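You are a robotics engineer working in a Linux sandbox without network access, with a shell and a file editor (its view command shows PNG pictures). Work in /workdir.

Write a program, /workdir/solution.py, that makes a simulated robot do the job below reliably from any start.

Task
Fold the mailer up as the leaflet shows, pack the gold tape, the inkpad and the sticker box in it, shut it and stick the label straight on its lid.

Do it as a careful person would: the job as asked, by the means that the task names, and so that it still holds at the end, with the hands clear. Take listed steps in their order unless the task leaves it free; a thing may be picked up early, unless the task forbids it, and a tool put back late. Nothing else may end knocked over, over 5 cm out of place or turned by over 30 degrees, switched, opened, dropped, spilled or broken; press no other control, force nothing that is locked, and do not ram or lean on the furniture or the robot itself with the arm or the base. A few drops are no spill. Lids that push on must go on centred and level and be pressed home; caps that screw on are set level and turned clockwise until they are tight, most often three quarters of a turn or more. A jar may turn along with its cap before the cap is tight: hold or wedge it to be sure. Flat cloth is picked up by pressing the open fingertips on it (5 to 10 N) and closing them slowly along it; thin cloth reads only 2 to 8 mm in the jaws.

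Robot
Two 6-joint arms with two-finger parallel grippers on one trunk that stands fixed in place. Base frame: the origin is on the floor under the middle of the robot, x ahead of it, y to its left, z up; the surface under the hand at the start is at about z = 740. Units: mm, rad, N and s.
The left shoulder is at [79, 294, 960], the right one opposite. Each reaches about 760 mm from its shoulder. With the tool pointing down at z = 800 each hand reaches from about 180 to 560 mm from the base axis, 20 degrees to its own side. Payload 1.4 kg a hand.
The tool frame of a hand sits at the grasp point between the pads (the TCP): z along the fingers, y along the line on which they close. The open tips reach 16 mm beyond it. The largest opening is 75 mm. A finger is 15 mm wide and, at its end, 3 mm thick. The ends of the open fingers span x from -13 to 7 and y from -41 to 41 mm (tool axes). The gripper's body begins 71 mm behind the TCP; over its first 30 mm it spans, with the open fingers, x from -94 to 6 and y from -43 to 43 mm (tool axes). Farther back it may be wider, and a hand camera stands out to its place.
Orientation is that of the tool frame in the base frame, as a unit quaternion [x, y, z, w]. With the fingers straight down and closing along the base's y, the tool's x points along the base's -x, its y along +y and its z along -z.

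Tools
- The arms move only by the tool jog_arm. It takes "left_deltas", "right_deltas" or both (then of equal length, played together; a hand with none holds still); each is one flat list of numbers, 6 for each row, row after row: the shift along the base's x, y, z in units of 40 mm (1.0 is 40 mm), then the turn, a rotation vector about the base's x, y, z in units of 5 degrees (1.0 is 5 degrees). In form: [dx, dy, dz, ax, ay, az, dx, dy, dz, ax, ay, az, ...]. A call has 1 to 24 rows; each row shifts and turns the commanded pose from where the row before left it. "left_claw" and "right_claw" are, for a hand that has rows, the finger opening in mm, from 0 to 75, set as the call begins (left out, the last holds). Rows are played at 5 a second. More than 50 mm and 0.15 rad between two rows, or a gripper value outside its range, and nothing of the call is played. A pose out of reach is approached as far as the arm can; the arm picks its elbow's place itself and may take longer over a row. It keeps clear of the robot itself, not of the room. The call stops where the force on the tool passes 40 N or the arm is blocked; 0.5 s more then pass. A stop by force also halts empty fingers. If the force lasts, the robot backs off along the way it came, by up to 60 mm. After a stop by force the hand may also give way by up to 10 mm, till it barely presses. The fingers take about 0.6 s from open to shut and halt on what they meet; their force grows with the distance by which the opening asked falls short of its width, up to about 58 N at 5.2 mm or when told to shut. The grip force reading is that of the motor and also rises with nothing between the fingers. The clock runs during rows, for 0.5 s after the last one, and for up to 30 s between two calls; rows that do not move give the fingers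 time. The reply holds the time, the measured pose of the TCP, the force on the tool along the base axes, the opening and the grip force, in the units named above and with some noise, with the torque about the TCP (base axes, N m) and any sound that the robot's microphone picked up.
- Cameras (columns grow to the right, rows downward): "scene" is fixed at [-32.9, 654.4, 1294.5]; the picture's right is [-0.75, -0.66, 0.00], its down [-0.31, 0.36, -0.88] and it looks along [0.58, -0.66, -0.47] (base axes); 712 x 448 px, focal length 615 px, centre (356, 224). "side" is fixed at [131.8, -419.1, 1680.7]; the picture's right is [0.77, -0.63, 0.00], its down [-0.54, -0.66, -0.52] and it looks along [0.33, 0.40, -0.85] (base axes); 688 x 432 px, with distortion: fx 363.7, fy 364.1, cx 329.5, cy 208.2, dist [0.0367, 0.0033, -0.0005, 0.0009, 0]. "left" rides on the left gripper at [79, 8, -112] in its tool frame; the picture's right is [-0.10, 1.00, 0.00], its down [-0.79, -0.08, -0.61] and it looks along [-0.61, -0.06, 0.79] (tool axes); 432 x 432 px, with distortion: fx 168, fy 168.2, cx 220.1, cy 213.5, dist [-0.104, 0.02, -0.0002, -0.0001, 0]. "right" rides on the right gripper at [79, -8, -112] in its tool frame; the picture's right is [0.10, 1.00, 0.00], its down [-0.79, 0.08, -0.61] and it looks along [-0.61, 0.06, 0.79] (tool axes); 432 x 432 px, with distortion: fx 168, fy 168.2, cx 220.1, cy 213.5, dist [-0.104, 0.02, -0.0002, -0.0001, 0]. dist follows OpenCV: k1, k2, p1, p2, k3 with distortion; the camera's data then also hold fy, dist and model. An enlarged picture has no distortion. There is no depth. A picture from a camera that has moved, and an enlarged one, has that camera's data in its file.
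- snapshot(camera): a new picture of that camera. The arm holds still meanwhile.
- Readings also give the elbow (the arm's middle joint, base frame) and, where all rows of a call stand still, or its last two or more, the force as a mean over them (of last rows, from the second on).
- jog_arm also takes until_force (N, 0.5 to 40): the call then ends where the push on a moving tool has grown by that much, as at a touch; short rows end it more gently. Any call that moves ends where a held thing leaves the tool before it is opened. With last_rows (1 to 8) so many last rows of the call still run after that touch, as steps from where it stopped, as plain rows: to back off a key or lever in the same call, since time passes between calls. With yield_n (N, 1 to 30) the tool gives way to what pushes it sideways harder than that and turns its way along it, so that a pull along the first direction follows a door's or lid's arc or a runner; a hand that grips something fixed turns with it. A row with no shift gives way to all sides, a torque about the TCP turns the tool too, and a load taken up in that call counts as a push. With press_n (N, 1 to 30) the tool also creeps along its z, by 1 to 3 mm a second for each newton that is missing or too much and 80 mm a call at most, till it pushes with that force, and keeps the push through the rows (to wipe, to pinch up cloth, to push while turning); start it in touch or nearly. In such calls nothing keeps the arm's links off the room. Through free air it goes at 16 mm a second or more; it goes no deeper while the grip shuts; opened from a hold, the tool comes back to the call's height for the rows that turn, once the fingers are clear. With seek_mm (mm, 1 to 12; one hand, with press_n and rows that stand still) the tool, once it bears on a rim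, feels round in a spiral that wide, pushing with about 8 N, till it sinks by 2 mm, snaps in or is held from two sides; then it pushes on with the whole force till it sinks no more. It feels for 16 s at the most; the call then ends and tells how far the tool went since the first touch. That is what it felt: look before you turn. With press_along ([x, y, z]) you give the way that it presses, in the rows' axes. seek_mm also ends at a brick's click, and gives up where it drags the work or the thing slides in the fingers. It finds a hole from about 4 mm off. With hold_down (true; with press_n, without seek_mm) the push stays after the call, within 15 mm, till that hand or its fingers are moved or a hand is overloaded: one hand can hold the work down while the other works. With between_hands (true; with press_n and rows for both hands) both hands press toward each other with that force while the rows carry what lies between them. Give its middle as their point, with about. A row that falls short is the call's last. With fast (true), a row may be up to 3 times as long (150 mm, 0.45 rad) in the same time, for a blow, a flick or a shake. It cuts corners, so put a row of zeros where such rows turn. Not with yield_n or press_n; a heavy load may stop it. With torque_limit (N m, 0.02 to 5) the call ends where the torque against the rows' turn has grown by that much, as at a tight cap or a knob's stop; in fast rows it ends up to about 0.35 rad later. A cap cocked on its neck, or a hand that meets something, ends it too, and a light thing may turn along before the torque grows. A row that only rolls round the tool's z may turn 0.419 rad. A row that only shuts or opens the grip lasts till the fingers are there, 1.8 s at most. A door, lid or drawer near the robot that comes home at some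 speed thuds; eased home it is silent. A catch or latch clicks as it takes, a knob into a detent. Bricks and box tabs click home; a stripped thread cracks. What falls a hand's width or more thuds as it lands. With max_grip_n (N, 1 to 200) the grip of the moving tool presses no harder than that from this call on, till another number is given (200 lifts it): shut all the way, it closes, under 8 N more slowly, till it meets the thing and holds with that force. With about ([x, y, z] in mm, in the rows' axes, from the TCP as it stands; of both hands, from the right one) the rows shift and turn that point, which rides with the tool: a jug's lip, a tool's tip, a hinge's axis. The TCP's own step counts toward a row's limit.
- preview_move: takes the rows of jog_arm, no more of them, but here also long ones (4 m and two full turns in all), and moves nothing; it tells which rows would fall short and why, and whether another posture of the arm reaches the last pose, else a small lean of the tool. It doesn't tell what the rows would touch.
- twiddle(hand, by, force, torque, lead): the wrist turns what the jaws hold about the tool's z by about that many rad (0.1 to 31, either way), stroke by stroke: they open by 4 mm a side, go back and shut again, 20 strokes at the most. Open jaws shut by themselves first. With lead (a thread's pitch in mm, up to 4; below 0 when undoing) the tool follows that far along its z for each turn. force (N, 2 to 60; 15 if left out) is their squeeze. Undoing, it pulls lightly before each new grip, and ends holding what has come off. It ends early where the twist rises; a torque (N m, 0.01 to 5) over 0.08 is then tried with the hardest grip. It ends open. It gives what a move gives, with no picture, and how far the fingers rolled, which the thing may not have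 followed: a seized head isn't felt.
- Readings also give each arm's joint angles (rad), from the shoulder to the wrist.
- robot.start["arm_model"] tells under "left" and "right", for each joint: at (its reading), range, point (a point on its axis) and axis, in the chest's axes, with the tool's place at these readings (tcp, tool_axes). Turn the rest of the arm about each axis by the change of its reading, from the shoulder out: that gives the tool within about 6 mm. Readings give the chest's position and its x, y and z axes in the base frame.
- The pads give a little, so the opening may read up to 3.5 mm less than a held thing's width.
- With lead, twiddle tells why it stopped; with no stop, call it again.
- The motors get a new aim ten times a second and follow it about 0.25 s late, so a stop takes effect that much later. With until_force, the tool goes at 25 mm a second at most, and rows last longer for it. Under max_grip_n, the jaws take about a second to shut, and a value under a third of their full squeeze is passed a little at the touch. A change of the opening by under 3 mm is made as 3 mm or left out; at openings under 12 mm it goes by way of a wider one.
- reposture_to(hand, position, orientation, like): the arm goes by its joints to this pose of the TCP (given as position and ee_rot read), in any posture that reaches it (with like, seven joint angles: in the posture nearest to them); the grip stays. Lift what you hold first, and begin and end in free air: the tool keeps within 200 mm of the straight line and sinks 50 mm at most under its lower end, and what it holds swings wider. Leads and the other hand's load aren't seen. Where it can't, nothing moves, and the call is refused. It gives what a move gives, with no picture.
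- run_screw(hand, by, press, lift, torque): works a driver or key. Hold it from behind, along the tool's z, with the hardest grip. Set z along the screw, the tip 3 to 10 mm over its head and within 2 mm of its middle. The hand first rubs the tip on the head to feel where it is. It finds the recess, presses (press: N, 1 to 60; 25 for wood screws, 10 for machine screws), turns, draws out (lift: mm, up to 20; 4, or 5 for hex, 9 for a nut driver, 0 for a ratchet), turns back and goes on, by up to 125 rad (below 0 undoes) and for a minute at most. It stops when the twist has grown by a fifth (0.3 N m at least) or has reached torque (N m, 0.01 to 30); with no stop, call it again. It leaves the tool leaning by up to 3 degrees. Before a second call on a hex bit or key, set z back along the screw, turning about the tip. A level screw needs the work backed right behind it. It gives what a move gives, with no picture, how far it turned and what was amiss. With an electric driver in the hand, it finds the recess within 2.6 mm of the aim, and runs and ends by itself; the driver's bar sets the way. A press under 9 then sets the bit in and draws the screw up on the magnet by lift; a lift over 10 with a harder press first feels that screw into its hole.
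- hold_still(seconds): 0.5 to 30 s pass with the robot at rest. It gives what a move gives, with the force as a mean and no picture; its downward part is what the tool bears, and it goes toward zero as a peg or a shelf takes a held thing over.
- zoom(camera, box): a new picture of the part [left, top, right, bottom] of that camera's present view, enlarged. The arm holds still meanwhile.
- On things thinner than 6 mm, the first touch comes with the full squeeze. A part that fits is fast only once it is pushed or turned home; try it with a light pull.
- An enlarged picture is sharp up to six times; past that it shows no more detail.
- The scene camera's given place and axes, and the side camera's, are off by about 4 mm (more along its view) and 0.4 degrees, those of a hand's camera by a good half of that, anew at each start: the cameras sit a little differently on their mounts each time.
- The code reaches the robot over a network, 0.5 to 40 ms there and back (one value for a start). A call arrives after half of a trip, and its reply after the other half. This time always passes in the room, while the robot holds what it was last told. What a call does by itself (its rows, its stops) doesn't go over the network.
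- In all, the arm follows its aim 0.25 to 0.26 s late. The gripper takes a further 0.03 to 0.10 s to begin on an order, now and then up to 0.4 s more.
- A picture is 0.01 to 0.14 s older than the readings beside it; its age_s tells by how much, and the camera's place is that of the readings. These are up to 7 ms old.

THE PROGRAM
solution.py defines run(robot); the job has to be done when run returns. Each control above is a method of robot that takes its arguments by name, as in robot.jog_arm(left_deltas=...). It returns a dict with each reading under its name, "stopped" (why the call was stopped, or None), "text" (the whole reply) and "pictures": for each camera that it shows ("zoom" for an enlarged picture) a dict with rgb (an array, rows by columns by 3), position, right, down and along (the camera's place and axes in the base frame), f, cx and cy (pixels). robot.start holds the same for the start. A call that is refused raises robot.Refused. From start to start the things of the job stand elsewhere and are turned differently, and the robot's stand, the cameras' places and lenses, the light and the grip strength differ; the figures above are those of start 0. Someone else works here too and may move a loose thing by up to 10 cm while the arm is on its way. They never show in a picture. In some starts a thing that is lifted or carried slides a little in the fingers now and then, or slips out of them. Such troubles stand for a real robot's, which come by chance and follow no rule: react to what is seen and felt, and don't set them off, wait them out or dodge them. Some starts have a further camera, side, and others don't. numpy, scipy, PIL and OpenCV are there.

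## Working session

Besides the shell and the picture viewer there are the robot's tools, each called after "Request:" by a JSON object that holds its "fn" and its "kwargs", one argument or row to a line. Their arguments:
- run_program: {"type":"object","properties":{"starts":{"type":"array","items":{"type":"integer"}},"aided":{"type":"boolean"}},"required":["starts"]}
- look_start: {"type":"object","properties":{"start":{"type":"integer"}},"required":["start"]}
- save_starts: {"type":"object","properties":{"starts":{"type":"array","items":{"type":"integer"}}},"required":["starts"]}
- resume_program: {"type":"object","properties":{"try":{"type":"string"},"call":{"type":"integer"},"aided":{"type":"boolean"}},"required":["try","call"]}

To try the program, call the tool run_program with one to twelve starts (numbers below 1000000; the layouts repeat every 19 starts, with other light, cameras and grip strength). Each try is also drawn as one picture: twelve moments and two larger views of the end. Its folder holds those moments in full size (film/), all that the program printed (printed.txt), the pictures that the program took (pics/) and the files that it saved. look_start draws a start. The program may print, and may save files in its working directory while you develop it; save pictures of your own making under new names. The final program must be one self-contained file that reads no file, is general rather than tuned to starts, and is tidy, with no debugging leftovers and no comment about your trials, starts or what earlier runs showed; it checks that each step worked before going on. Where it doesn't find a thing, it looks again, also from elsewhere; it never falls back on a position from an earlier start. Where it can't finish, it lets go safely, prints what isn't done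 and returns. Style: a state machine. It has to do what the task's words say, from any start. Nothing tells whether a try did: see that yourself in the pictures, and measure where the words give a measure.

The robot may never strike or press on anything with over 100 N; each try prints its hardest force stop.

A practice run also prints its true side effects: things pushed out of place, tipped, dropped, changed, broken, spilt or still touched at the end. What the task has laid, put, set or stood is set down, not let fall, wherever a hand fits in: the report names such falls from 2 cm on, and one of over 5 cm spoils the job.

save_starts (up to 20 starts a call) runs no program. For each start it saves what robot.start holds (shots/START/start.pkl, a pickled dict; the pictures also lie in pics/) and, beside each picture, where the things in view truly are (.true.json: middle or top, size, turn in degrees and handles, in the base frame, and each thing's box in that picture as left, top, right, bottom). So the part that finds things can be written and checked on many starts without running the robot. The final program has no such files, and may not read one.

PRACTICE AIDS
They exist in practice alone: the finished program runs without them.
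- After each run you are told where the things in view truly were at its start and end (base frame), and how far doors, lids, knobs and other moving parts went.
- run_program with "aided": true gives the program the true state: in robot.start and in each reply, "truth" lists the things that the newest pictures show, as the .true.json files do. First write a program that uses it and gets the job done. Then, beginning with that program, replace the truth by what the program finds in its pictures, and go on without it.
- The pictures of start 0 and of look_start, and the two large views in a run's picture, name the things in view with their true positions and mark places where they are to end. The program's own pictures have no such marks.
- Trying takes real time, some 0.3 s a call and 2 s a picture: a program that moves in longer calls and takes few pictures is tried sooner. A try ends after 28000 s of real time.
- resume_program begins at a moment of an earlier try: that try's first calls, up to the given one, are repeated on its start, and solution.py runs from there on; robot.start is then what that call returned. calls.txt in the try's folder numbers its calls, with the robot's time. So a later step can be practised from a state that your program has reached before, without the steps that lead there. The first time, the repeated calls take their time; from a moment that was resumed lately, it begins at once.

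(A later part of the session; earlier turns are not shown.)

```bash
cd /workdir && cat src/i_finish.py src/j_main.py
```

```text
# ---------------------------------------------------------------- packing, shutting and labelling

LID_TOP = 52.5


class Finishing(Folding):
    """The steps that fill the box, shut it and label it."""

    @staticmethod
    def round_thing(foot, yaw, lean, short):
        """The hand frame with level jaws round a low thing that stands at a point, a little short of its middle."""
        t = frame(foot, turn(yaw * DEG * Z) @ pointing(0, (-lean, 0)))
        return shifted(t @ frame(-6 * X), 3 * Z) @ frame((9 - lean / 12 + short) * vec(np.cos(lean * DEG), 0, -np.sin(lean * DEG)))

    def plan_pick(self, arm, name):
        """Grips one of the goods across its flats, leaning the hand as far as the reach calls for."""
        thing = self.room.blocks[name].frame
        foot = thing[:3, 3] - (GOODS_HEIGHT / 2 - 6 * np.linalg.norm(thing[:2, 2])) * Z
        ahead = np.arctan2(*(foot - arm.points[0])[1::-1]) / DEG

        def keys_for(yaw, lean, short, width):
            t = self.round_thing(foot, yaw, lean, short)
            return [Key(shifted(t, 28 * Z), width), Key(t, width), Key(shifted(t, 68 * Z), GOODS[name])]

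        yaws = ahead + wrapped(heading(thing) / DEG - ahead, 10) + np.arange(-90, 61, 10)
        askew = abs(wrapped(yaws - heading(thing) / DEG, 90)) * (name != "gold tape")
        stances = [(lean, 0) for lean in (0, 10, 18, 24, 30, 35, 39, 43)] + [(44, 4), (45, 8), (46, 12)]
        options = [(off / 7 + abs(yaw - ahead + 20) / 60 + abs(lean - 18) / 12 + short / 2 + (28 - spare) / 6,
                    (yaw, lean, short, GOODS[name] + spare))
                   for yaw, off in zip(yaws, askew) if off < 35 for lean, short in stances
                   if arm.solve(self.round_thing(foot, yaw, lean, short)) is not None for spare in (28, 18)]
        return self.room.choose(arm, keys_for, sorted(options), (name, "board", "table", "floor"), self.room.other(arm), 5)

    def slot(self, name, taken):
        """The first free place for one of the goods in a row across the box."""
        places = np.arange(-70, 71 - GOODS[name]) + GOODS[name] / 2
        return max(places, key=lambda y: min([8] + [abs(y - at) - (GOODS[name] + GOODS[other]) / 2 for other, at in taken.items()]))

    def plan_lay(self, arm, name, slot, lean, short):
        """Lowers one of the goods into its slot. The hand may lean a little less than when it took hold."""
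        def keys_for(x, y, yaw, tip):
            foot = carry(self.mailer.frame, [x, y, CARD - 1 + GOODS[name] / 2 * np.sin(tip * DEG)])
            t = self.round_thing(foot, yaw + heading(self.mailer.frame) / DEG, lean - tip, short)
            return [Key(shifted(t, up * Z), GOODS[name] + 8) for up in (66, 30, 0)]

        options = around((-3, 3, 1, 1), (slot, 4, 2 if slot > -40 else 0, 1), (-90, 8, 1, 1), (np.clip(lean - 30, 0, 8), 4, 0, 2))
        return self.room.choose(arm, keys_for, options, ("floor", "board", *GOODS), enough=3)

    def turn_box(self):
        """Turns the box end on to the arm that packs, whose wrist then passes the lid. The far goods go in first."""
        arm, other = self.rig.arms
        self.seek(arm, GOODS)
        self.stand_by(arm)
        grasps, slots = {name: self.plan_pick(arm, name).option[1:3] for name in GOODS}, {}
        self.order = sorted(GOODS, key=grasps.get, reverse=True)
        for name in self.order:
            slots[name] = self.slot(name, slots)
        self.grip_front(other, self.place_for(lambda: [self.plan_lay(arm, name, slots[name], *grasps[name]) for name in GOODS], 40)[0])
        self.ungrip(other)
        self.park(other)
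        self.look(arm, other, slid=5)

    def is_packed(self, name):
        """Whether one of the goods lies in the box, and clear of where the wings and the flap come down if it can be helped."""
        thing = self.room.blocks[name]
        local = inverse(self.mailer.frame) @ thing.frame
        outline = FIGURES[name].outlines[0] @ local[:2, :2].T + local[:2, 3]
        log('lies', local[:2, 3], abs(outline).max(0))  #DEV
        if (abs(outline) < vec(44, 76) + self.room.wary).all():
            self.packed[name] = local[1, 3]
        return name in self.packed

    def sight(self, arm, name):
        """Hovers over one of the goods till that is seen to stay in its place."""
        for _ in range(4):
            before = self.room.blocks[name].frame[:3, 3]
            plan = self.plan_pick(arm, name)
            self.room.travel(arm, plan.keys[-1].frame, 75)
            if not self.find(name, [self.close_up(arm.name, before, 130)], before, 45):
                self.seek(arm, [name])
            elif np.linalg.norm(self.room.blocks[name].frame[:3, 3] - before) < 20:
                return
        raise Trouble("the %s is not where it was seen" % name)

    def check_hold(self, arm, name):
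        if arm.width < 10:
            arm.cargo = []
            raise Trouble("the %s has slipped out of the fingers" % name)

    def pick(self, arm, name):
        self.sight(arm, name)
        plan = self.plan_pick(arm, name)
        self.reach(plan)
        self.rig.settle(arm, within=2, tries=2)
        self.follow(plan, plan.keys[1:2], 35, 1)
        self.rig.grip(arm, 0, 7, max_grip_n=14)
        thing, self.grasp = self.room.blocks.pop(name), plan.option[1:3]
        arm.cargo = [(inverse(plan.keys[1].frame) @ thing.frame, *thing.solid())]
        self.rig.move(arm, plan.keys[2].frame, speed=80)
        log(name, 'width', arm.width, vec(*plan.option))  #DEV
        self.check_hold(arm, name)

    def lay(self, arm, name):
        slot = self.slot(name, self.packed)
        self.room.travel(arm, self.plan_lay(arm, name, slot, *self.grasp).keys[0].frame, speed=150)
        self.check_hold(arm, name)
        self.look(arm, slid=3)
        plan = self.plan_lay(arm, name, slot, *self.grasp)
        self.room.travel(arm, plan.keys[0].frame, speed=60)
        self.rig.settle(arm, within=1.5, tries=2)
        self.rig.move(arm, plan.keys[-1].frame, speed=40, rest=1)
        self.W(arm, 0)  #DEV
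        self.check_hold(arm, name)
        place = arm.hand() @ arm.cargo.pop()[0]
        self.room.blocks[name] = Block(place, (GOODS[name], GOODS[name], GOODS_HEIGHT), 2)
        self.rig.grip(arm, GOODS[name] + 12, max_grip_n=200)
        self.rig.move(arm, plan.keys[0].frame, speed=60)
        self.find(name, [self.close_up(arm.name, place[:3, 3], 110)], place[:3, 3], 30)

    def pack(self):
        """Puts the next of the goods in the box."""
        arm, name = self.left, next(name for name in self.order if name not in self.packed)
        if not arm.cargo:
            if name not in self.room.blocks:
                self.peer_in(arm, name) or self.seek(arm, [name])
            if self.is_packed(name):
                return
            self.pick(arm, name)
        self.lay(arm, name)
        if not self.is_packed(name):
            raise Trouble("the %s is not in the box" % name)

    def peer_in(self, arm, name):
        """Looks for one of the goods in the box."""
        middle = self.mailer.frame[:3, 3]
        self.room.travel(arm, shifted(self.plan_lay(arm, name, 35, 5, 0).keys[0].frame, 25 * Z), 75)
        return self.find(name, [self.close_up(arm.name, middle, 140)], middle, 80)

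    def lid_key(self, arm, name, x, y, out, width, push=(0, 0, 0), **angles):
        """The hand astride the lid or its flap, with these at some angles."""
        now = {**self.mailer.angles(), **angles}
        pitch = 90 - now["back"] - now["lid"] - now["flap"] * (name == "flap")
        return Key(self.pose(arm, self.spot(arm, name, angles, x, y), -90, 0, out, pitch=pitch), width, self.toward(arm, push), angles)

    def plan_wing(self, arm):
        """Twists a wing square in the jaws, as a push would bend the lid instead, then pushes it on with one finger."""
        name, start = arm.name + " wing", self.mailer.angle(arm.name + " wing")

        def keys_for(out, x, twisted):
            def swung(angle):
                frames = panel_frames(self.mailer.frame, {**self.mailer.angles(), name: angle})
                return frames[name] @ inverse(frames["lid"]) @ self.lid_key(arm, "lid", x, 111, out, 0).frame

            def key(angle, width=0, away=0):
                return Key(swung(angle) @ frame(-away * Z), width, angles={name: angle})

            def push(angle, force):
                corner = carry(swung(angle), [-6.5, arm.side * CARD / 2, 0])
                t = frame(corner, swung(twisted)[:3, :3]) @ frame([6.5, -arm.side * 15, 0])
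                way = 0.7 * (angle - 90) * DEG
                return Key(t, 30, self.toward(arm, force * vec(np.sin(way), -np.cos(way), 0)), {name: angle})

            return [key(start, 30, 40), key(start, 30), *map(key, np.linspace(start, twisted, 5)),
                    *(push(angle, 3.4) for angle in np.linspace(twisted + 5, 146, 5)), push(110, 2), key(twisted, 30), key(twisted, 30, 40)]

        return self.room.choose(arm, keys_for, around((50, 5, 1, 2), (154, 6, 1, 1), (82, 8, 1, 0)), (name,), enough=4)

    def plan_ending(self):
        """All the work that is done after the box has been moved for the last time."""
        (left, right), (end, out) = self.rig.arms, self.corner
        works = []
        for lid in (0, 7):
            with self.mailer.supposing({"flap": 77 + lid / 2, "lid": lid, "right wing": 88}):
                works.append(self.plan_shut(left))
        with self.mailer.supposing({"flap": 89, "lid": 89, "right wing": 88}):
            stick = self.plan_stick(right, end, out)
            works += [stick, self.plan_dabs(left, [(3, -5 * end)], stick.shapes[4:])]
        return works + [self.plan_twist(right)]

    def gauge_wing(self, arm):
        self.gauge([arm.name + " wing"], [30, arm.side * 80, 105], self.rig.arms)
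        return self.mailer.angle(arm.name + " wing")

    def fold_wing(self, arm):
        name, other = arm.name + " wing", self.rig.other(arm)
        for good in GOODS:
            self.room.blocks.pop(good, None)
        self.stand_by(arm)
        if self.mailer.angle(name) > 60 and self.gauge_wing(arm) >= 78:
            return
        self.corner = self.plan_peel(self.right, self.room.blocks["label"].frame).option[:2]
        place = self.place_for(lambda: [self.plan_wing(arm)] + (self.plan_ending() if arm is self.right else []))[0]
        with self.mailer.supposing({"place": place}):
            shapes = self.plan_wing(arm).shapes
        self.grip_front(other, place, shapes)
        self.reach(self.plan_wing(arm))
        self.look(arm, other, slid=4)
        plan = self.plan_wing(arm)
        self.reach(plan)
        self.rig.settle(arm, within=1.5, tries=2)
        self.follow(plan, plan.keys[1:3], 50, 2)
        self.follow(plan, plan.keys[3:7], 70)
        self.S('twisted', arm)  #DEV
        self.drive(plan, plan.keys[7:12], 8)
        self.robot.hold_still(seconds=8)
        self.S('held', arm)  #DEV
        self.follow(plan, plan.keys[12:], 70)
        self.ungrip(other)
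        self.stand_by(other)
        self.belief.loosen("lid", 4)
        self.mailer.expect(name, 80, 20)
        self.look(arm, other, slid=5)
        self.gauge_wing(arm)
        self.check_angle(name, 78)

    def place_box(self):
        """Moves the box if the rest of the work cannot be done where it stands."""
        with suppress(Trouble):
            if min(work.merit for work in self.plan_ending()) > -2:
                return
        arm, other = self.rig.arms[::1 if self.belief["place"][1] > 0 else -1]
        self.stand_by(other)
        self.grip_front(arm, self.place_for(self.plan_ending)[0])
        self.ungrip(arm)
        self.stand_by(arm)
        self.look(arm, other, slid=5)

    def plan_twist(self, arm):
        """Takes the flap by its edge and turns it over, while pressing the box on the board."""
        def keys_for(y, out, most):
            def key(angle, width, push=(0, 0, 0)):
                return self.lid_key(arm, "flap", 224, y, out, width, push, flap=angle)

            first = key(self.mailer.angle("flap"), 36)
            return [first._replace(frame=first.frame @ frame(-40 * Z)), first, first._replace(width=0),
                    *(key(angle, 0, (2.2, 0, -4)) for angle in np.linspace(first.angles["flap"] + 8, most, 5))]

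        return self.room.choose(arm, keys_for, around((40, 8, 1, 1), (36, 6, 3, 2), (79, 5, 2, 0)), ("flap",), enough=4)

    def twist_flap(self):
        """The hand that holds the flap tells better than the pictures how the lid then stands."""
        arm = self.right
        plan = self.approach(lambda: self.plan_twist(arm))
        crease = inverse(plan.keys[-1].frame) @ self.lid_key(arm, "lid", 202.3, 40, 0, 0).frame
        self.follow(plan, plan.keys[1:3], 60, 3)
        self.follow(plan, plan.keys[3:], 70, 1)
        self.mailer.expect("flap", plan.keys[-1].angles["flap"] - 2, 4)
        self.belief.loosen("lid", 4)
        self.look(arm, self.rig.other(arm), slid=5)
        self.check_grip(arm)
        self.belief["lid"][0] += self.swung("lid", self.lid_key(arm, "lid", 202.3, 40, 0, 0).frame, arm.hand() @ crease)
        log('lid by hand %.1f' % self.mailer.angle("lid"))  #DEV

    def plan_shut(self, arm):
        """Pushes the flap on down with one open finger, pinches it against the lid and cranks that over the box."""
        start, lid = self.mailer.angle("flap"), self.mailer.angle("lid")

        def keys_for(y, out, most):
            keys = []
            for angle in np.linspace(start, 108, 3):
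                t = self.pose(arm, self.spot(arm, "flap", {"flap": angle}, 224, y, 0), -90, 0, out, pitch=-lid)
                t = self.against(t, 0, "flap", {"flap": angle})[0] @ frame(arm.side * 17 * Y)
                keys.append(Key(t, 34, self.toward(arm, (1.5, 0, -6.5)) * (angle > start), {"flap": angle}))
            keys.insert(0, keys[0]._replace(frame=shifted(keys[0].frame, 15 * Z)))
            for angle in (lid, *np.linspace(lid + 6, most, 5)):
                x, push = (191, (0.5, 0, -6)) if angle == lid else (186, (0, 0, -4))
                key = self.lid_key(arm, "lid", x, y, out, 26, push, flap=125, lid=angle)
                keys.append(key._replace(frame=key.frame @ frame(-arm.side * (26 - CARD) / 2 * Y)))
            return keys + [keys[-1]._replace(frame=keys[-1].frame @ frame(-38 * Z), push=0 * Z)]

        return self.room.choose(arm, keys_for, around((25, 8, 2, 2), (30, 5, 2, 3), (66, 2, 1, 0)), ("flap", "lid"), enough=4)

    def plan_press(self, arm, angle, others):
        """Takes over the lid with the closed fingertips and presses it down."""
        def keys_for(y, yaw, out):
            def key(lid, push, above=0):
                t = self.pose(arm, self.spot(arm, "lid", {"lid": lid}, 180, y, 0), yaw, 5, out)
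                return Key(shifted(self.against(t, 0, "lid", {"lid": lid})[0], above * Z), 0, -push * Z, {"lid": lid})

            return [key(angle, 0, 18), key(angle, 0), key(angle + 4, 3), key(90, 5)]

        return self.room.choose(arm, keys_for, around((45, 8, 2, 3), (-45, 20, 2, 2), (25, 5, 2, 3)), ("lid", "flap"), others, 6)

    def shut(self):
        """Takes the bent flap over from the other hand and brings the lid down with the flap inside the front wall."""
        arm, other = self.rig.arms
        plan = self.plan_shut(arm)
        self.reach(plan)
        self.follow(plan, [plan.keys[1], plan.keys[1]._replace(push=self.toward(arm, (0.5, 0, -4)))], 30, 1)
        self.rig.press(other, np.zeros(3), rows=2)
        self.rig.grip(other, 28)
        self.rig.withdraw(other, 50)
        self.S('handed', arm)  #DEV
        self.follow(plan, plan.keys[2:4], 30, 1)
        self.S('108', arm)  #DEV
        self.follow(plan, plan.keys[4:5], 30, 1)
        self.S('118', arm)  #DEV
        before = self.mailer.frame
        self.mailer.expect("flap", 122, 15)
        self.stand_by(other)
        self.look(other, arm, slid=6)
        if gap(before, self.mailer.frame)[0] > 14:
            raise Trouble("the box has slid from under the finger")
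        self.check_angle("flap", 98)
        self.follow(plan, plan.keys[5:-1], 60, 1)
        self.S('cranked')  #DEV
        angle = plan.keys[-1].angles["lid"]
        self.mailer.expect("lid", angle, 4)
        self.look(other, slid=6)
        press = self.plan_press(other, self.mailer.angle("lid"), self.room.other(other))
        self.reach(press)
        self.follow(press, press.keys[1:3], 25)
        self.S('taken over')  #DEV
        self.rig.press(arm, np.zeros(3))
        self.rig.withdraw(arm, 70, speed=40)
        self.S('out')  #DEV
        self.follow(press, press.keys[3:], 20, 2)
        self.S('down')  #DEV
        self.rig.press(other, -12 * Z, rest=10)
        self.S('pressed')  #DEV
        self.let_go(other)
        self.rig.withdraw(other, 0, 60)
        for name in ("lid", "flap"):
            self.mailer.expect(name, 89, 3)
        self.look(arm, other, slid=6)
        self.check_angle("lid", 83)

    @staticmethod
    def on_corner(arm, end, out, dip, shift=(0, 0, 0)):
        """In a label's frame, the hand that holds one of its near corners, bent up by dip."""
        axes = turn(-90 * DEG * Y) @ pointing(-90 * arm.side, (0, arm.side * out))
        return frame([-9.3, 37 * end, 0], turn(dip * DEG * Y)) @ frame(vec(-9.4, 0, 0) + shift, axes)

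    def plan_peel(self, arm, label):
        """Takes a corner that overhangs the feeder and rolls it up, so that the label peels off along its length."""
        def keys_for(end, out, dip):
            deeper, lower = 18.7 * (1 - np.cos(min(dip, 44) * DEG)), max(0, 18.7 * np.sin(dip * DEG) - 8)
            keys = [Key(label @ self.on_corner(arm, end, out, dip, shift), 26)
                    for shift in ((-30, 0, -lower), (deeper, 0, -lower), (deeper, 0, 0))]
            for roll, y, z in ((0, 0, 0), (16, 0, 1), (28, 3, 12), (28, 12, 32), (28, 24, 52), (28, 34, 70), (20, 36, 88)):
                peeled = frame([0, -end * y, z]) @ about(26 * end * Y, end * roll * DEG * X)
                keys.append(Key(label @ peeled @ self.on_corner(arm, end, out, dip), 0))
            return keys

        return self.room.choose(arm, keys_for, around((1, 2, 1, 0), (20, 10, 4, 1), (23, 6, 0, 5)), ("label",), enough=5)

    def peel_label(self):
        arm, near = self.right, self.room.blocks["label"].frame[:3, 3]
        self.stand_by(self.left)
        self.hover(arm, near + [-10, 0, 75], 10, 15)
        if not self.find("label", [self.close_up(arm.name, near, 110)], near, 40):
            self.seek(arm, ["label"])
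        plan = self.plan_peel(arm, self.room.blocks["label"].frame)
        self.reach(plan)
        self.rig.settle(arm, within=1.5, tries=2)
        self.follow(plan, plan.keys[1:3], 30, 1)
        self.rig.settle(arm, within=1.5, tries=2)
        self.follow(plan, plan.keys[3:4], 30, 3)
        for key in plan.keys[4:]:
            self.follow(plan, [key], 25, 1)
            log('peel lag %.0f' % gap(arm.hand(), arm.goal())[0])  #DEV
            if gap(arm.hand(), arm.goal())[0] > 26:
                raise Trouble("the label does not peel off")
        self.corner = plan.option[:2]
        del self.room.blocks["label"]
        arm.cargo = [(inverse(self.on_corner(arm, *self.corner, 0)), *hull((-25, -28, 28, -43, 43), (2, -28, 28, -43, 43)))]
        self.L('peeled', arm)  #DEV

    def plan_stick(self, arm, end, out, askew=np.eye(4)):
        """Sets the label's far edge on the lid, lowers the rest round that edge and draws the finger out from under it."""
        label = self.mailer.frame @ frame(LID_TOP * Z) @ inverse(askew)

        def keys_for(dip):
            keys = [Key(label @ frame(up * Z) @ about(28 * X, tilt * DEG * Y) @ about(37 * end * Y, -end * tilt / 5 * DEG * X)
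                        @ self.on_corner(arm, end, out, dip - tilt), 0) for up, tilt in ((30, dip), (9, dip), (0, dip), (0, dip / 2), (0, 0))]
            free = label @ self.on_corner(arm, end, out, dip, (0, 0, 6))
            return keys + [Key(free, 12), Key(shifted(free, self.toward(arm, (-30, 0, 3))), 12)]

        return self.room.choose(arm, keys_for, around((22, 4, 0, 5)), ("lid", "flap", "front"), enough=5)

    def plan_dabs(self, arm, spots, others):
        """Presses on some spots of the lid with the closed fingertips."""
        def keys_for(yaw, out):
            return [Key(self.pose(arm, vec(x, arm.side * y, LID_TOP + up), yaw, -3, out), 0, -push * Z)
                    for k, (x, y) in enumerate(spots) for up, push in ((7 if k else 30, 0), (2, 0), (0, 4), (0, 4), (7, 0))]

        return self.room.choose(arm, keys_for, around((-80, 20, 0, 3), (8, 8, 1, 3)), ("lid",), others, 8)

    def gauge_label(self, expected, *arms):
        """How the label lies in the frame where it is expected, and how clearly some hands' cameras show it."""
        views = [self.close_up(arm.name, expected[:3, 3], 100) for arm in arms]
        place, fit = FIGURES["label"].find(views, expected[:3, 3], 20, 0, 25, expected[:3, :3])
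        self.found("label", views, expected, 20, place, fit, [(0, fit, 0)])  #DEV
        log('label off', (inverse(expected) @ place)[:3, 3], '%.1f' % (heading(inverse(expected) @ place) / DEG))  #DEV
        return inverse(expected) @ place, fit

    def stick_label(self):
        (other, arm), (end, out) = self.rig.arms, self.corner
        self.reach(self.plan_stick(arm, end, out))
        self.stand_by(other)
        self.look(other, slid=2)
        self.gauge_label(arm.hand() @ arm.cargo[0][0], other)
        self.gauge_label(arm.hand() @ arm.cargo[0][0], arm)
        arm.cargo = []
        plan = self.plan_stick(arm, end, out)
        self.follow(plan, plan.keys[1:2], 30)
        self.rig.settle(arm)
        self.L('hover', arm)  #DEV
        self.follow(plan, plan.keys[2:5], 15, 1)
        self.L('laid', arm)  #DEV
        dab = self.plan_dabs(other, [(3, -5 * end)], plan.shapes[4:])
        self.reach(dab)
        self.follow(dab, dab.keys[1:4], 25, 1)
        self.L('dabbed', arm)  #DEV
        self.follow(plan, plan.keys[5:6], 30, 2)
        self.L('open', arm)  #DEV
        self.follow(plan, plan.keys[6:], 15, 1)
        self.L('out', arm)  #DEV
        self.stand_by(other)
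        self.stand_by(arm)
        for spots in np.split(lattice((19, -19, 3), (-35 * end, 35 * end, 6)), 3):
            self.look(arm, other, slid=3)
            dab = self.plan_dabs(other, spots, self.room.other(other))
            self.reach(dab)
            self.follow(dab, dab.keys, 40)
        self.stand_by(other)
        self.gauge_label(self.mailer.frame @ frame(LID_TOP * Z), *self.rig.arms)
        self.L('end', arm)  #DEV


# ---------------------------------------------------------------- the state machine

State = namedtuple("State", "action following fallback creases", defaults=((),))
TRIES = 4


class Job(Finishing):
    """Goes from state to state. After trouble it lets go, looks again and takes up the work at a fallback state."""

    def states(self):
        """For each state: what it does, which comes next, which after trouble, and the creases that it bends."""
        left, right = self.rig.arms
        return {"survey": State(self.survey, "arrange", "survey"),
                "arrange": State(self.arrange, "raise walls", "arrange"),
                "raise walls": State(self.raise_walls, "front wall", "arrange", ["front", "back"]),
                "front wall": State(self.set_front, "back wall", "front wall", ["front"]),
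                "back wall": State(self.set_back, "left ears", "back wall", ["back"]),
                "left ears": State(partial(self.fold_ears, left), "left wall", "left ears", ears_of(left)),
                "left wall": State(partial(self.roll, left), "left tab", "left ears", strip_of(left)),
                "left tab": State(partial(self.latch, left), "right ears", "left ears", strip_of(left)),
                "right ears": State(partial(self.fold_ears, right), "right wall", "right ears", ears_of(right)),
                "right wall": State(partial(self.roll, right), "right tab", "right ears", strip_of(right)),
                "right tab": State(partial(self.latch, right), "turn box", "right ears", strip_of(right)),
                "turn box": State(self.turn_box, "first good", "turn box"),
                "first good": State(self.pack, "second good", "first good"),
                "second good": State(self.pack, "third good", "second good"),
                "third good": State(self.pack, "left wing", "third good"),
                "left wing": State(partial(self.fold_wing, left), "right wing", "left wing", ["left wing"]),
                "right wing": State(partial(self.fold_wing, right), "place box", "right wing", ["right wing"]),
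                "place box": State(self.place_box, "flap", "place box"),
                "flap": State(self.twist_flap, "lid", "place box", ["flap"]),
                "lid": State(self.shut, "peel label", "left wing", ["flap", "lid"]),
                "peel label": State(self.peel_label, "stick label", "peel label"),
                "stick label": State(self.stick_label, "done", "stick label")}

    def recover(self, creases):
        """Lets go of the card, takes both hands aside and looks at the mailer anew."""
        for arm in self.rig.arms:
            with suppress(Trouble):
                self.rig.press(arm, np.zeros(3), rows=2)
                if not arm.cargo:
                    self.rig.grip(arm, max(arm.width + 12, 30) if arm.width < 50 else arm.claw, max_grip_n=200)
                self.rig.withdraw(arm, 35, 5, 60)
        self.mailer.expect("back", self.mailer.angle("back") + self.mailer.angle("floor"), 5)
        self.mailer.expect("floor", 0, 0.5)
        if "feeder" in self.room.blocks:
            for arm in self.rig.arms:
                with suppress(Trouble):
                    self.stand_by(arm)
            for name in creases:                                # they have sprung back, or were left half bent
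                self.mailer.expect(name, 0.6 * self.mailer.angle(name) + 5, 22)
            self.look(*self.rig.arms, slid=15)

    def work(self, name="survey"):
        states = self.states()
        while name != "done":
            state, self.room.wary = states[name], 4 * self.failures[name]
            if self.entering(name): return  #DEV
            try:
                state.action()
                name = state.following
            except (Trouble, self.robot.Refused) as trouble:
                print("%s: %s" % (name, trouble))
                log('TROUBLE', trace())  #DEV
                self.recover(state.creases)
                self.failures[name] += 1
                if self.failures[name] == TRIES:
                    print("Not done: " + ", ".join(list(states)[list(states).index(name):]))
                    return
                name = state.fallback


def run(robot):
    Job(robot).work()
```

```bash
cd /workdir && cat src/a_base.py src/b_arm.py src/c_card.py
```

```text
import re
from collections import Counter, namedtuple
from contextlib import contextmanager, suppress
from functools import lru_cache, partial
from itertools import groupby

import cv2
import numpy as np
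from scipy.spatial import ConvexHull
from scipy.spatial.transform import Rotation

X, Y, Z = np.eye(3)
DEG = np.pi / 180


class Trouble(Exception):
    """A step did not work out."""


# ---------------------------------------------------------------- geometry

def vec(*values):
    return np.array(values, float)


def unit(v):
    v = np.asarray(v, float)
    return v / (np.linalg.norm(v, axis=-1, keepdims=True) + 1e-12)


def cross(a, b):
    a, b = np.asarray(a), np.asarray(b)
    return a[..., [1, 2, 0]] * b[..., [2, 0, 1]] - a[..., [2, 0, 1]] * b[..., [1, 2, 0]]


def turn(v):
    """Rotation matrix of a rotation vector."""
    angle = np.sqrt(v[0] ** 2 + v[1] ** 2 + v[2] ** 2)
    if angle < 1e-12:
        return np.eye(3)
    x, y, z = v[0] / angle, v[1] / angle, v[2] / angle
    k = np.array([[0, -z, y], [z, 0, -x], [-y, x, 0]])
    return np.eye(3) + np.sin(angle) * k + (1 - np.cos(angle)) * (k @ k)


def turn_of(m):
    """Rotation vector of a rotation matrix."""
    v = vec(m[2, 1] - m[1, 2], m[0, 2] - m[2, 0], m[1, 0] - m[0, 1]) / 2
    sine, cosine = np.linalg.norm(v), (m[0, 0] + m[1, 1] + m[2, 2] - 1) / 2
    if cosine < -0.9:
        return Rotation.from_matrix(m[:3, :3]).as_rotvec()
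    return v * (np.arctan2(sine, cosine) / sine if sine > 1e-9 else 1.0)


def frame(place=(0, 0, 0), axes=None):
    t = np.eye(4)
    t[:3, 3] = place
    if axes is not None:
        t[:3, :3] = axes
    return t


def inverse(t):
    return frame(-t[:3, :3].T @ t[:3, 3], t[:3, :3].T)


def carry(t, points):
    return np.asarray(points, float) @ t[:3, :3].T + t[:3, 3]


def about(point, v):
    """The motion that turns by the rotation vector v round a point."""
    m = turn(v)
    return frame(point - m @ point, m)


def nudge(six):
    """A small motion given as a shift in mm and a turn in mrad."""
    return frame(six[:3], turn(six[3:] / 1000))


def shifted(t, by):
    return frame(t[:3, 3] + by, t[:3, :3])


def blend(a, b, share):
    spin = turn_of(b[:3, :3] @ a[:3, :3].T)
    return frame(a[:3, 3] + share * (b[:3, 3] - a[:3, 3]), turn(share * spin) @ a[:3, :3])


def gap(a, b):
    """Distance and angle between two frames."""
    return np.linalg.norm(b[:3, 3] - a[:3, 3]), np.linalg.norm(turn_of(b[:3, :3] @ a[:3, :3].T))


def wrapped(angle, period=2 * np.pi):
    return (angle + period / 2) % period - period / 2


def heading(t):
    return np.arctan2(t[1, 0], t[0, 0])


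def twist_columns(t, at):
    """How a point and the axes with it move per mm and mrad of a nudge of frame t."""
    axes = t[:3, :3]
    out = np.zeros((6, 6))
    out[:3, :3] = axes
    out[:3, 3:] = cross(axes.T, at - t[:3, 3]).T / 1000
    out[3:, 3:] = axes / 1000
    return out


class Belief:
    """One Gaussian estimate of all that the pictures calibrate, kept in named blocks."""

    def __init__(self):
        self.mean, self.cov, self.blocks = np.zeros(0), np.zeros((0, 0)), {}

    def __getitem__(self, name):
        return self.mean[self.blocks[name]]

    def reset(self, name, mean, spread):
        mean = np.atleast_1d(np.array(mean, float))
        if name not in self.blocks:
            self.blocks[name] = slice(len(self.mean), len(self.mean) + len(mean))
            self.mean = np.pad(self.mean, (0, len(mean)))
            self.cov = np.pad(self.cov, (0, len(mean)))
        block = self.blocks[name]
        self.mean[block] = mean
        self.cov[block, :] = self.cov[:, block] = 0
        self.loosen(name, spread)

    def loosen(self, name, spread):
        block = self.blocks[name]
        self.cov[block, block] += np.diag(np.ones(block.stop - block.start) * np.square(spread))

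    def learn(self, slopes, misses, noise):
        """Takes in measurements that differ from the estimate by misses."""
        shared = self.cov @ slopes.T
        gain = shared @ np.linalg.inv(slopes @ shared + np.eye(len(misses)) * np.square(noise))
        self.mean = self.mean + gain @ misses
        self.cov = self.cov - (gain @ shared.T + shared @ gain.T) / 2

    def spread(self, name):
        return np.sqrt(np.diag(self.cov)[self.blocks[name]])


# ---------------------------------------------------------------- the robot

TIP = 16.0                      # hand frames in this program sit at the fingertips
JOINTS = [0, 1, 3, 4, 5, 6]
MID_POSTURE = vec(0.6, 0.7, 1.3, 0.8, 1.57, 0.4)
STIFFNESS = vec(80, 80, 80, 10, 10, 10)         # N m per rad
DOWN = np.diag([-1.0, 1.0, -1.0])


def hull(*levels):
    """Planes and corners of a convex solid made of rectangles (z, x0, x1, y0, y1)."""
    corners = vec(*[(x, y, z) for z, x0, x1, y0, y1 in levels for x in (x0, x1) for y in (y0, y1)])
    return np.unique(ConvexHull(corners).equations.round(6), axis=0), corners


FINGER = [hull((0, -6.5, 6, 0, 2.2), (-28, -33, 6.5, 0, 7.5)),
          hull((-28, -33, 6.5, 0, 7.5), (-54, -60, 6.5, 0, 18)),
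          hull((-54, -60, 6.5, 0, 18), (-71, -94, 6.5, 0, 24), (-87, -94, 6.5, 0, 24))]
BODY = [hull((-85, -94, 6, -43, 43), (-112, -94, 6, -43, 43)),
        hull((-112, -96, -12, -33, 33), (-215, -78, -12, -33, 33)),
        hull((-106, 64, 104, -24, 24), (-150, 64, 104, -24, 24)),
        hull((-128, -12, 70, -14, 14), (-148, -12, 70, -14, 14))]


class Arm:
    """Kinematics of one arm, its errors as calibrated so far, and what it was last told."""

    def __init__(self, name, start, belief):
        model = start["arm_model"][name]
        chest = frame(start["chest position"], Rotation.from_matrix(np.transpose(start["chest axes"])).as_matrix())
        self.name, self.side, self.belief = name, (1 if name == "left" else -1), belief
        self.zero = vec(*model["at"])[JOINTS]
        self.limits = vec(*model["range"])[JOINTS]
        self.limits[2, 0] = 0.55                                # a straighter elbow is unsteady
        self.points = carry(chest, vec(*model["point"])[JOINTS])
        self.axes = unit(vec(*model["axis"])[JOINTS]) @ chest[:3, :3].T
        self.tool = chest @ frame(model["tcp"], Rotation.from_matrix(np.transpose(model["tool_axes"])).as_matrix())
        self.mount = frame(-TIP * Z) @ inverse(self.tool) @ camera_frame(start["pictures"][name])
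        self.q, self.aim, self.sent = self.zero.copy(), self.zero.copy(), self.zero.copy()
        self.way = np.zeros(6)                                  # how each joint last turned
        self.drag = np.tile(vec(8, 20, 16, 11, 13, 12) / 1000, (2, 1))  # lag by friction, down and up
        self.lean = np.zeros(6)                                 # which way each command leads
        self.push, self.force = np.zeros(3), np.zeros(3)
        self.claw = self.width = start[name + "_grip_width"]
        self.cargo = []                                         # what the hand carries, as solids in its frame
        self.adrift = False                                     # the robot's own aim is not known exactly
        belief.reset(name + " zero", [0, 5, 2, 0, 0, 0], [6, 10, 10, 47, 28, 28])
        belief.reset(name + " gain", np.zeros(6), [1.5, 1.5, 3, 5, 2.5, 1.5])
        belief.reset(name + " sag", [0, 0.64, 0.25, 7.5, 13, 0], [0.01, 0.3, 0.5, 2.7, 2, 0.01])
        belief.reset(name + " play", [3, 1.45, 0.5, 1.05, 1.2, 1.1], [0.4, 0.4, 0.1, 0.2, 0.1, 0.1])
        belief.reset(name + " foot", [0, 0, -2, 0, -17, 0], [25, 25, 25, 3, 8, 4])
        belief.reset(name + " lens", np.zeros(6), [2, 2, 2.6, 4, 4, 4])
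        home = self.solve(frame([340, self.points[0, 1], 840], DOWN), self.zero)
        tcp = carry(self.linkage(home + self.error(home, 0))[0], -TIP * Z)
        belief.learn(self.sway(home, np.zeros(6), tcp)[:3], self.chain(home)[0][:3, 3] - tcp, 1.8)

    def chain(self, q):
        """The TCP frame, joint axes and joint points as the robot itself reckons them."""
        t, axes, points = np.eye(4), np.empty((6, 3)), np.empty((6, 3))
        for i in range(6):
            axes[i], points[i] = t[:3, :3] @ self.axes[i], t[:3, :3] @ self.points[i] + t[:3, 3]
            t = t @ about(self.points[i], self.axes[i] * (q[i] - self.zero[i]))
        return t @ self.tool, axes, points

    def load(self, q):
        """Rough torque of the arm's own weight on each joint."""
        t, axes, points = self.chain(q)
        centres = vec(points[0], points[1:3].mean(0), points[2:4].mean(0), points[3], points[5],
                      carry(t, [-35, 0, -90]))
        weights = vec(0, 15, 10, 4.5, 4, 7)[:, None]
        moments = np.cumsum((centres * weights)[::-1], 0)[::-1] - points * np.cumsum(weights[::-1], 0)[::-1]
        return (cross(moments, -Z) * axes).sum(1) / 1000

    def error(self, q, way):
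        b, n = self.belief, self.name
        return (b[n + " zero"] + b[n + " gain"] * (q - MID_POSTURE) + b[n + " sag"] * self.load(q)
                - b[n + " play"] * way) / 1000

    def linkage(self, angles):
        """Fingertip frame, axes and points for the angles that the links truly have."""
        foot = frame(self.points[0]) @ nudge(self.belief[self.name + " foot"]) @ frame(-self.points[0])
        t, axes, points = self.chain(angles)
        return foot @ t @ frame(TIP * Z), axes @ foot[:3, :3].T, carry(foot, points)

    def sway(self, q, way, point):
        """How a point riding on the hand shifts and turns with each number of the belief."""
        blocks, out = self.belief.blocks, np.zeros((6, len(self.belief.mean)))
        _, axes, points = self.linkage(q + self.error(q, way))
        joints = np.vstack([cross(axes, point - points).T, axes.T]) / 1000
        for block, factor in (("zero", 1), ("gain", q - MID_POSTURE), ("sag", self.load(q)), ("play", -way)):
            out[:, blocks[self.name + " " + block]] = joints * factor
        out[:, blocks[self.name + " foot"]] = twist_columns(frame(self.points[0]), point)
        return out

    def hand(self):
        """Where the fingertips truly are."""
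        return self.linkage(self.q + self.error(self.q, self.way))[0]

    def goal(self):
        """Where the fingertips were last told to be."""
        return self.linkage(self.aim + self.error(self.aim, 0))[0]

    def solve(self, target, seed=None):
        """Joint readings that bring the fingertips to a frame, or None."""
        if seed is None:
            wrist = carry(target, [-44, 0, -185]) - self.points[0]
            swing = -self.side * np.arctan2(wrist[1], wrist[0])
            seed = vec(swing, 0.6, 1.4, 0.8, 1.57, wrapped(self.side * turn_of(target[:3, :3] @ DOWN)[2] + swing))
        angles = seed + self.error(seed, 0)
        for _ in range(14):
            t, axes, points = self.linkage(angles)
            miss = np.r_[target[:3, 3] - t[:3, 3], 200 * turn_of(target[:3, :3] @ t[:3, :3].T)]
            if abs(miss).max() < 0.03:
                q = angles - self.error(angles - self.error(angles, 0), 0)
                return q if self.room(q) > 0.04 else None
            j = np.vstack([cross(axes, t[:3, 3] - points).T, 200 * axes.T])
            step = np.linalg.solve(j.T @ j + 4 * np.eye(6), j.T @ miss)
            angles = angles + step * min(1, 0.5 / abs(step).max())
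            angles = np.clip(angles, self.limits[:, 0] - 0.1, self.limits[:, 1] + 0.1)
        return None

    def room(self, q):
        """How far the nearest joint is from its end."""
        return min((q - self.limits[:, 0]).min(), (self.limits[:, 1] - q).min())

    @staticmethod
    def solids(t, width):
        """The hand's convex parts at frame t, each as (frame, planes, corners)."""
        parts = [(t, *solid) for solid in BODY]
        for side in (1, -1):
            finger = t @ frame(side * width / 2 * Y, np.diag([1.0, side, 1.0]))
            parts += [(finger, *solid) for solid in FINGER]
        return parts

    def read(self, reply):
        q = vec(*reply[self.name + "_joint angles"])[JOINTS]
        moved = abs(q - self.q) > 0.003
        pushed = abs(self.sent - q) > 0.4 * self.drag.mean(0)
        self.way = np.where(moved, np.sign(np.where(pushed, self.sent - q, q - self.q)), self.way)
        self.q, self.width = q, reply[self.name + "_grip_width"]
        self.force = vec(*reply.get(self.name + "_mean force", reply[self.name + "_wrist_force"]))

    def give_up(self):
        self.aim, self.push, self.lean = self.q.copy(), np.zeros(3), np.zeros(6)

    def lead(self, way):
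        """The extra command that overcomes each joint's friction."""
        return np.where(way > 0, self.drag[1], self.drag[0]) * way

    def levers(self, q):
        t, axes, points = self.chain(q)
        return cross(axes, carry(t, TIP * Z) - points)

    def strain(self, q, push):
        """The extra command that makes the fingertips push with a force."""
        return self.levers(q) @ push / 1000 / STIFFNESS if push.any() else np.zeros(6)


def camera_frame(picture):
    axes = np.transpose([picture["right"], picture["down"], picture["along"]])
    return frame(picture["position"], Rotation.from_matrix(axes).as_matrix())


class Rig:
    """Moves the fingertips of one or both arms along paths given in the true base frame."""

    def __init__(self, robot, belief):
        self.robot, self.belief = robot, belief
        self.left, self.right = (Arm(name, robot.start, belief) for name in ("left", "right"))
        self.arms, self.clicks = (self.left, self.right), 0

    def other(self, arm):
        return self.right if arm is self.left else self.left

    def send(self, orders, claws=None, stops=0, **options):
        """Plays rows of joint commands, given per arm."""
        claws = claws or {}
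        count = max(len(rows) for rows in orders.values())
        tracks = {arm: [arm.sent, *np.clip([*rows, *[rows[-1]] * (count - len(rows))], *(arm.limits + [0.03, -0.03]).T)]
                  for arm, rows in orders.items()}
        steps = {arm: [] for arm in tracks}
        for k in range(count):
            gaps = [gap(arm.chain(t[k])[0], arm.chain(t[k + 1])[0]) for arm, t in tracks.items()]
            pieces = int(max(max(d / 47, a / 0.142) for d, a in gaps)) + 1
            for arm, t in tracks.items():
                steps[arm] += [t[k] + (t[k + 1] - t[k]) * (i + 1) / pieces for i in range(pieces)]
        call = dict(options)
        for arm, rows in steps.items():
            deltas, before = [], arm.chain(arm.sent)[0]
            for q in rows[:24]:
                after = arm.chain(q)[0]
                deltas += list((after[:3, 3] - before[:3, 3]) / 40)
                deltas += list(turn_of(after[:3, :3] @ before[:3, :3].T) / (5 * DEG))
                before, arm.sent = after, q
            call[arm.name + "_deltas"] = [float(d) for d in deltas]
            if claws.get(arm, arm.claw) != arm.claw:
                call[arm.name + "_claw"] = arm.claw = float(claws[arm])
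        reply = self.hear(self.robot.jog_arm(**call))
        ended = re.search(r"(?:stopped in|the arm can:) row (\d+)", reply["text"])
        played = min(int(ended[1]) if ended else 24, len(rows))
        if reply["stopped"]:
            self.take_up({arm: steps[arm][played - 1:] if arm in steps else [arm.sent] for arm in self.arms}, reply["stopped"], stops)
        elif ended:
            self.fall_short({arm: [tracks[arm][0], *rows][played - 1:] for arm, rows in steps.items()}, reply["text"])
        elif len(rows) > played:
            self.send({arm: rows[played:] for arm, rows in steps.items()})

    def take_up(self, rest, cause, stops):
        """After a stop both arms have lost their commands. A mere jolt, or card that gives way in the jaws, is passed over."""
        for arm in self.arms:
            arm.sent, arm.adrift = arm.q.copy(), True
        if stops > 1 or not re.search("left the tool|force on the tool", cause):
            for arm in self.arms:
                arm.give_up()
            raise Trouble("a move was " + cause)
        self.send({arm: [*np.linspace(arm.sent, rows[0], 4)[1:-1], *rows] for arm, rows in rest.items()}, stops=stops + 1)

    def fall_short(self, rest, text):
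        """A row out of reach ends a call, and the commands stay as far as they got."""
        for arm, rows in rest.items():
            arm.sent, short = rows[1], re.search(arm.name + r" hand out of reach.*short by ([\d.]+) mm and ([\d.]+) rad", text)
            if short:
                step = gap(arm.chain(rows[0])[0], arm.chain(rows[1])[0])
                share = min(1, (float(short[1]) + 200 * float(short[2])) / (step[0] + 200 * step[1] + 1e-6))
                arm.sent, arm.adrift = rows[1] + share * (rows[0] - rows[1]), True
        if max(gap(arm.chain(arm.sent)[0], arm.chain(rows[-1])[0])[0] for arm, rows in rest.items()) > 15:
            for arm in rest:
                arm.give_up()
            raise Trouble("a move was out of reach")

    def anchor(self, arm):
        """In free air, gives the robot an aim anew after it has lost it by a stop."""
        t = arm.chain(arm.sent)[0]
        with suppress(self.robot.Refused):
            self.hear(self.robot.reposture_to(hand=arm.name, position=t[:3, 3].tolist(), like=np.insert(arm.sent, 2, 0).tolist(),
                                              orientation=Rotation.from_matrix(t[:3, :3]).as_quat().tolist()))
            arm.adrift = False

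    def hear(self, reply):
        for arm in self.arms:
            arm.read(reply)
        self.clicks += "click" in reply["text"]
        return reply

    def trace(self, paths, speed, ease=True):
        """Joint readings, row by row, along straight lines through each arm's frames."""
        rows = {arm: [arm.aim] for arm in paths}
        before = {arm: arm.goal() for arm in paths}
        for k in range(max(len(path) for path in paths.values())):
            after = {arm: path[min(k, len(path) - 1)] for arm, path in paths.items()}
            gaps = [gap(before[arm], after[arm]) for arm in paths]
            count = int(max(max(d / (speed / 5), a / min(0.13, speed / 600)) for d, a in gaps) + 0.99) or 1
            for arm in paths:
                for i in range(count):
                    q = arm.solve(blend(before[arm], after[arm], (i + 1) / count), rows[arm][-1])
                    if q is None:
                        raise Trouble("the %s hand cannot reach %s" % (arm.name, after[arm][:3, 3].round()))
                    rows[arm].append(q)
            before = after
        step = max(max(d, 150 * a) for d, a in gaps) / count
        while ease and step > 3.5:
            step *= 0.4
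            for qs in rows.values():
                qs.insert(-1, 0.4 * qs[-2] + 0.6 * qs[-1])
        return rows

    def play(self, rows, claws=None, rest=0, pushes=None, **options):
        """Runs joint rows with the lead that friction and play call for, easing into the given pushes."""
        orders = {}
        for arm, qs in rows.items():
            orders[arm], push = [], np.asarray((pushes or {}).get(arm, arm.push), float)
            push = np.linspace(arm.push, push, len(qs)) if push.ndim == 1 else push
            for k in range(1, len(qs)):
                arm.lean = np.clip(arm.lean + (qs[k] - qs[k - 1]) / 0.0005, -1, 1)
                slack = arm.lean * self.belief[arm.name + " play"] / 1000
                strain = arm.strain(qs[k], push[k])
                orders[arm].append(qs[k] + arm.lead(arm.lean) + slack + strain)
            orders[arm] += orders[arm][-1:] * rest
            arm.aim, arm.push = qs[-1], push[-1]
        self.send(orders, claws, **options)

    def move(self, arm, *path, speed=120, claw=None, rest=0, push=None, **options):
        self.play(self.trace({arm: path}, speed), None if claw is None else {arm: claw}, rest,
                  None if push is None else {arm: push}, **options)

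    def glide(self, arm, steps, speed=50, claw=None, rest=0, **options):
        """Goes through pairs of a frame and the push to exert there, without a halt."""
        rows, pushes, start = [arm.aim], [arm.push], arm.aim
        for target, push in steps:
            part = self.trace({arm: [target]}, speed, False)[arm][1:]
            pushes += list(np.linspace(pushes[-1], push, len(part) + 1)[1:])
            rows += part
            arm.aim = rows[-1]
        arm.aim = start
        self.play({arm: rows}, None if claw is None else {arm: claw}, rest, {arm: np.array(pushes)}, **options)

    def withdraw(self, arm, distance, up=0, speed=120):
        """Draws a hand back along its fingers, as far as its reach allows."""
        for share in (1, 0.8, 0.6, 0.4, 0.2):
            target = shifted(arm.goal() @ frame(-share * distance * Z), share * up * Z)
            if arm.solve(target, arm.aim) is not None:
                return self.move(arm, target, speed=speed)

    def press(self, arm, push, rows=3, rest=0):
        """Changes the push of fingertips that already touch something."""
        arm.lean = np.zeros(6)
        self.play({arm: [arm.aim] * (rows + 1)}, None, rest, {arm: push})

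    def grip(self, arm, width, rows=3, **options):
        self.send({arm: [arm.sent] * rows}, {arm: width}, **options)

    def learn_drag(self, arm):
        """After a move through free air, notes how far each joint has stayed behind."""
        lag = arm.sent - arm.q
        for j in np.flatnonzero(abs(arm.lean) == 1):
            up = int(arm.lean[j] > 0)
            seen = np.clip(lag[j] if up else -lag[j], 0.6 * arm.drag[up, j], 1.8 * arm.drag[up, j])
            arm.drag[up, j] += 0.2 * (seen - arm.drag[up, j])

    def settle(self, *arms, within=0.8, tries=4):
        """In free air, creeps on till the fingertips are where they were told to be."""
        for _ in range(tries):
            orders = {}
            for arm in arms:
                distance, angle = gap(arm.hand(), arm.goal())
                if distance < within and angle < 0.02:
                    continue
                miss = arm.aim - arm.q + arm.way * self.belief[arm.name + " play"] / 1000
                way = np.sign(miss)
                onward = way * (arm.sent - arm.q) > 0.5 * arm.drag.mean(0)
                order = np.where(onward, arm.sent + miss, arm.q + miss + 0.85 * arm.lead(way))
                order = np.clip(order, arm.aim - 1.5 * arm.drag[0] - 0.004, arm.aim + 1.5 * arm.drag[1] + 0.004)
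                orders[arm] = [np.where(abs(miss) > 0.0008, order, arm.sent)] * 2
            if not orders:
                return
            self.send(orders)


# ---------------------------------------------------------------- the mailer
# Its frame lies on the board under the middle of its floor: x toward the lid, y to the left.
# The floor and the back wall are both reckoned as hinged to the board, along the crease that they share.

CARD = 3.0


def mirrored(half):
    return half + [(x, -y) for x, y in half[::-1] if y]


class Panel:
    """A stiff piece of the blank, hinged to its parent; its outline is that of the flat blank."""

    def __init__(self, name, parent, pivot, axis, outline):
        self.name, self.parent = name, parent
        self.pivot, self.axis = vec(*pivot, CARD / 2), vec(*axis)
        self.outline = vec(*outline)
        if cv2.contourArea(self.outline.astype("f4"), True) < 0:
            self.outline = self.outline[::-1]
        self.corner = self.outline.min(0) - 2
        self.mask = np.zeros((2 * (self.outline.max(0) + 2 - self.corner)).astype(int)[::-1], np.uint8)
        cv2.fillPoly(self.mask, [np.round(2 * (self.outline - self.corner)).astype(np.int32)], 1)

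    def covers(self, points):
        cell = np.clip(np.round(2 * (points[:, :2] - self.corner)), 0, vec(*self.mask.shape[::-1]) - 1).astype(int)
        return self.mask[cell[:, 1], cell[:, 0]] > 0


def blank():
    notch = [(-91.3, 0), (-92.1, 4.2), (-94.5, 7.8), (-98.1, 10.2), (-102.3, 11)]
    flap = [(202.3, 74.5), (227, 74.5), (234.6, 72.7), (240.8, 68.2), (245, 62), (247, 54.5)]
    ear = [(54.5, 87.4), (54.5, 130.5), (58.5, 134.7), (85, 134.7), (98.6, 109), (100.4, 87.4)]
    wing = [(105, 79.4), (108, 90.5), (117.8, 102.3), (133, 113.4), (147.5, 121.1), (181.2, 121.1), (195.4, 79.4)]
    panels = [Panel("floor", None, (51.5, 0), Y, mirrored([(-51.5, 90.9), (51.5, 90.9)])),
              Panel("front", "floor", (-51.5, 0), Y, mirrored(notch + [(-102.3, 87.4), (-51.5, 87.4)])),
              Panel("back", None, (51.5, 0), -Y, mirrored([(51.5, 87.4), (102.3, 87.4)])),
              Panel("lid", "back", (102.3, 0), -Y, mirrored([(102.3, 79.4), (202.3, 79.4)])),
              Panel("flap", "lid", (202.3, 0), -Y, mirrored(flap))]
    for side, s in (("left ", 1), ("right ", -1)):
        for name, parent, outline in (
                ("front ear", "front", [(-x, y) for x, y in ear]),
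                ("back ear", "back", ear),
                ("wing", "lid", wing),
                ("outer", "floor", [(-51.5, 90.9), (-53, 97), (-53, 141.9), (53, 141.9), (53, 97), (51.5, 90.9)]),
                ("top", side + "outer", [(-48.5, 141.9), (-48.5, 148.5), (48.5, 148.5), (48.5, 141.9)]),
                ("inner", side + "top", [(-48.5, 148.5), (-45.8, 197.5), (45.8, 197.5), (48.5, 148.5)])):
            panels.append(Panel(side + name, parent, (0, s * outline[0][1]), s * X, [(x, s * y) for x, y in outline]))
    return {panel.name: panel for panel in panels}


PANELS = blank()
HINGES = list(PANELS)


def rim_of(panel):
    """Points along a panel's outline, their outward normals, and which lie on a cut edge."""
    points, normals = [], []
    for a, b in zip(panel.outline, np.roll(panel.outline, -1, 0)):
        length = np.linalg.norm(b - a)
        if length > 7:
            along = (b - a) / length
            for s in np.linspace(2.5, length - 2.5, max(2, int(length / 3.5))):
                points.append([*(a + s * along), CARD / 2])
                normals.append([along[1], -along[0], 0])
    points, normals = vec(*points), vec(*normals)
    kin = [p for p in PANELS.values() if p.parent == panel.name or p.name == (panel.parent or "floor")]
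    kin += [PANELS["back"]] * (panel.name == "floor")
    cut = ~np.any([p.covers(points + 0.8 * normals) for p in kin], 0)
    return points, normals, cut


def loop_of(panel):
    """A panel's outline in short pieces."""
    corners = np.c_[panel.outline, np.full(len(panel.outline), CARD / 2)]
    return np.vstack([np.linspace(a, b, int(np.linalg.norm(b - a) / 25) + 1, False)
                      for a, b in zip(corners, np.roll(corners, -1, 0))])


RIMS = {name: rim_of(panel) for name, panel in PANELS.items()}
LOOPS = {name: loop_of(panel) for name, panel in PANELS.items()}
LOOP_ENDS = np.cumsum([len(loop) for loop in LOOPS.values()])[:-1]


def panel_frames(base, angles):
    """For each panel, the motion from the flat blank to where it is at these hinge angles."""
    frames = {None: base}
    for name in HINGES:
        panel = PANELS[name]
        frames[name] = frames[panel.parent] @ about(panel.pivot, panel.axis * angles.get(name, 0) * DEG)
    return frames


def card_depth(frames, eye, rays, skip=None):
    """How far each ray runs, in its own lengths, till it meets a panel."""
    depth = np.full(len(rays), np.inf)
    for k, (name, panel) in enumerate(PANELS.items()):
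        start, ways = carry(inverse(frames[name]), eye), rays @ frames[name][:3, :3]
        reach = (CARD / 2 - start[2]) / np.where(abs(ways[:, 2]) < 1e-9, 1e-9, ways[:, 2])
        hit = (reach > 0) & (reach < depth) & panel.covers(start + reach[:, None] * ways)
        if skip is not None:
            hit &= skip != k
        depth[hit] = reach[hit]
    return depth
```

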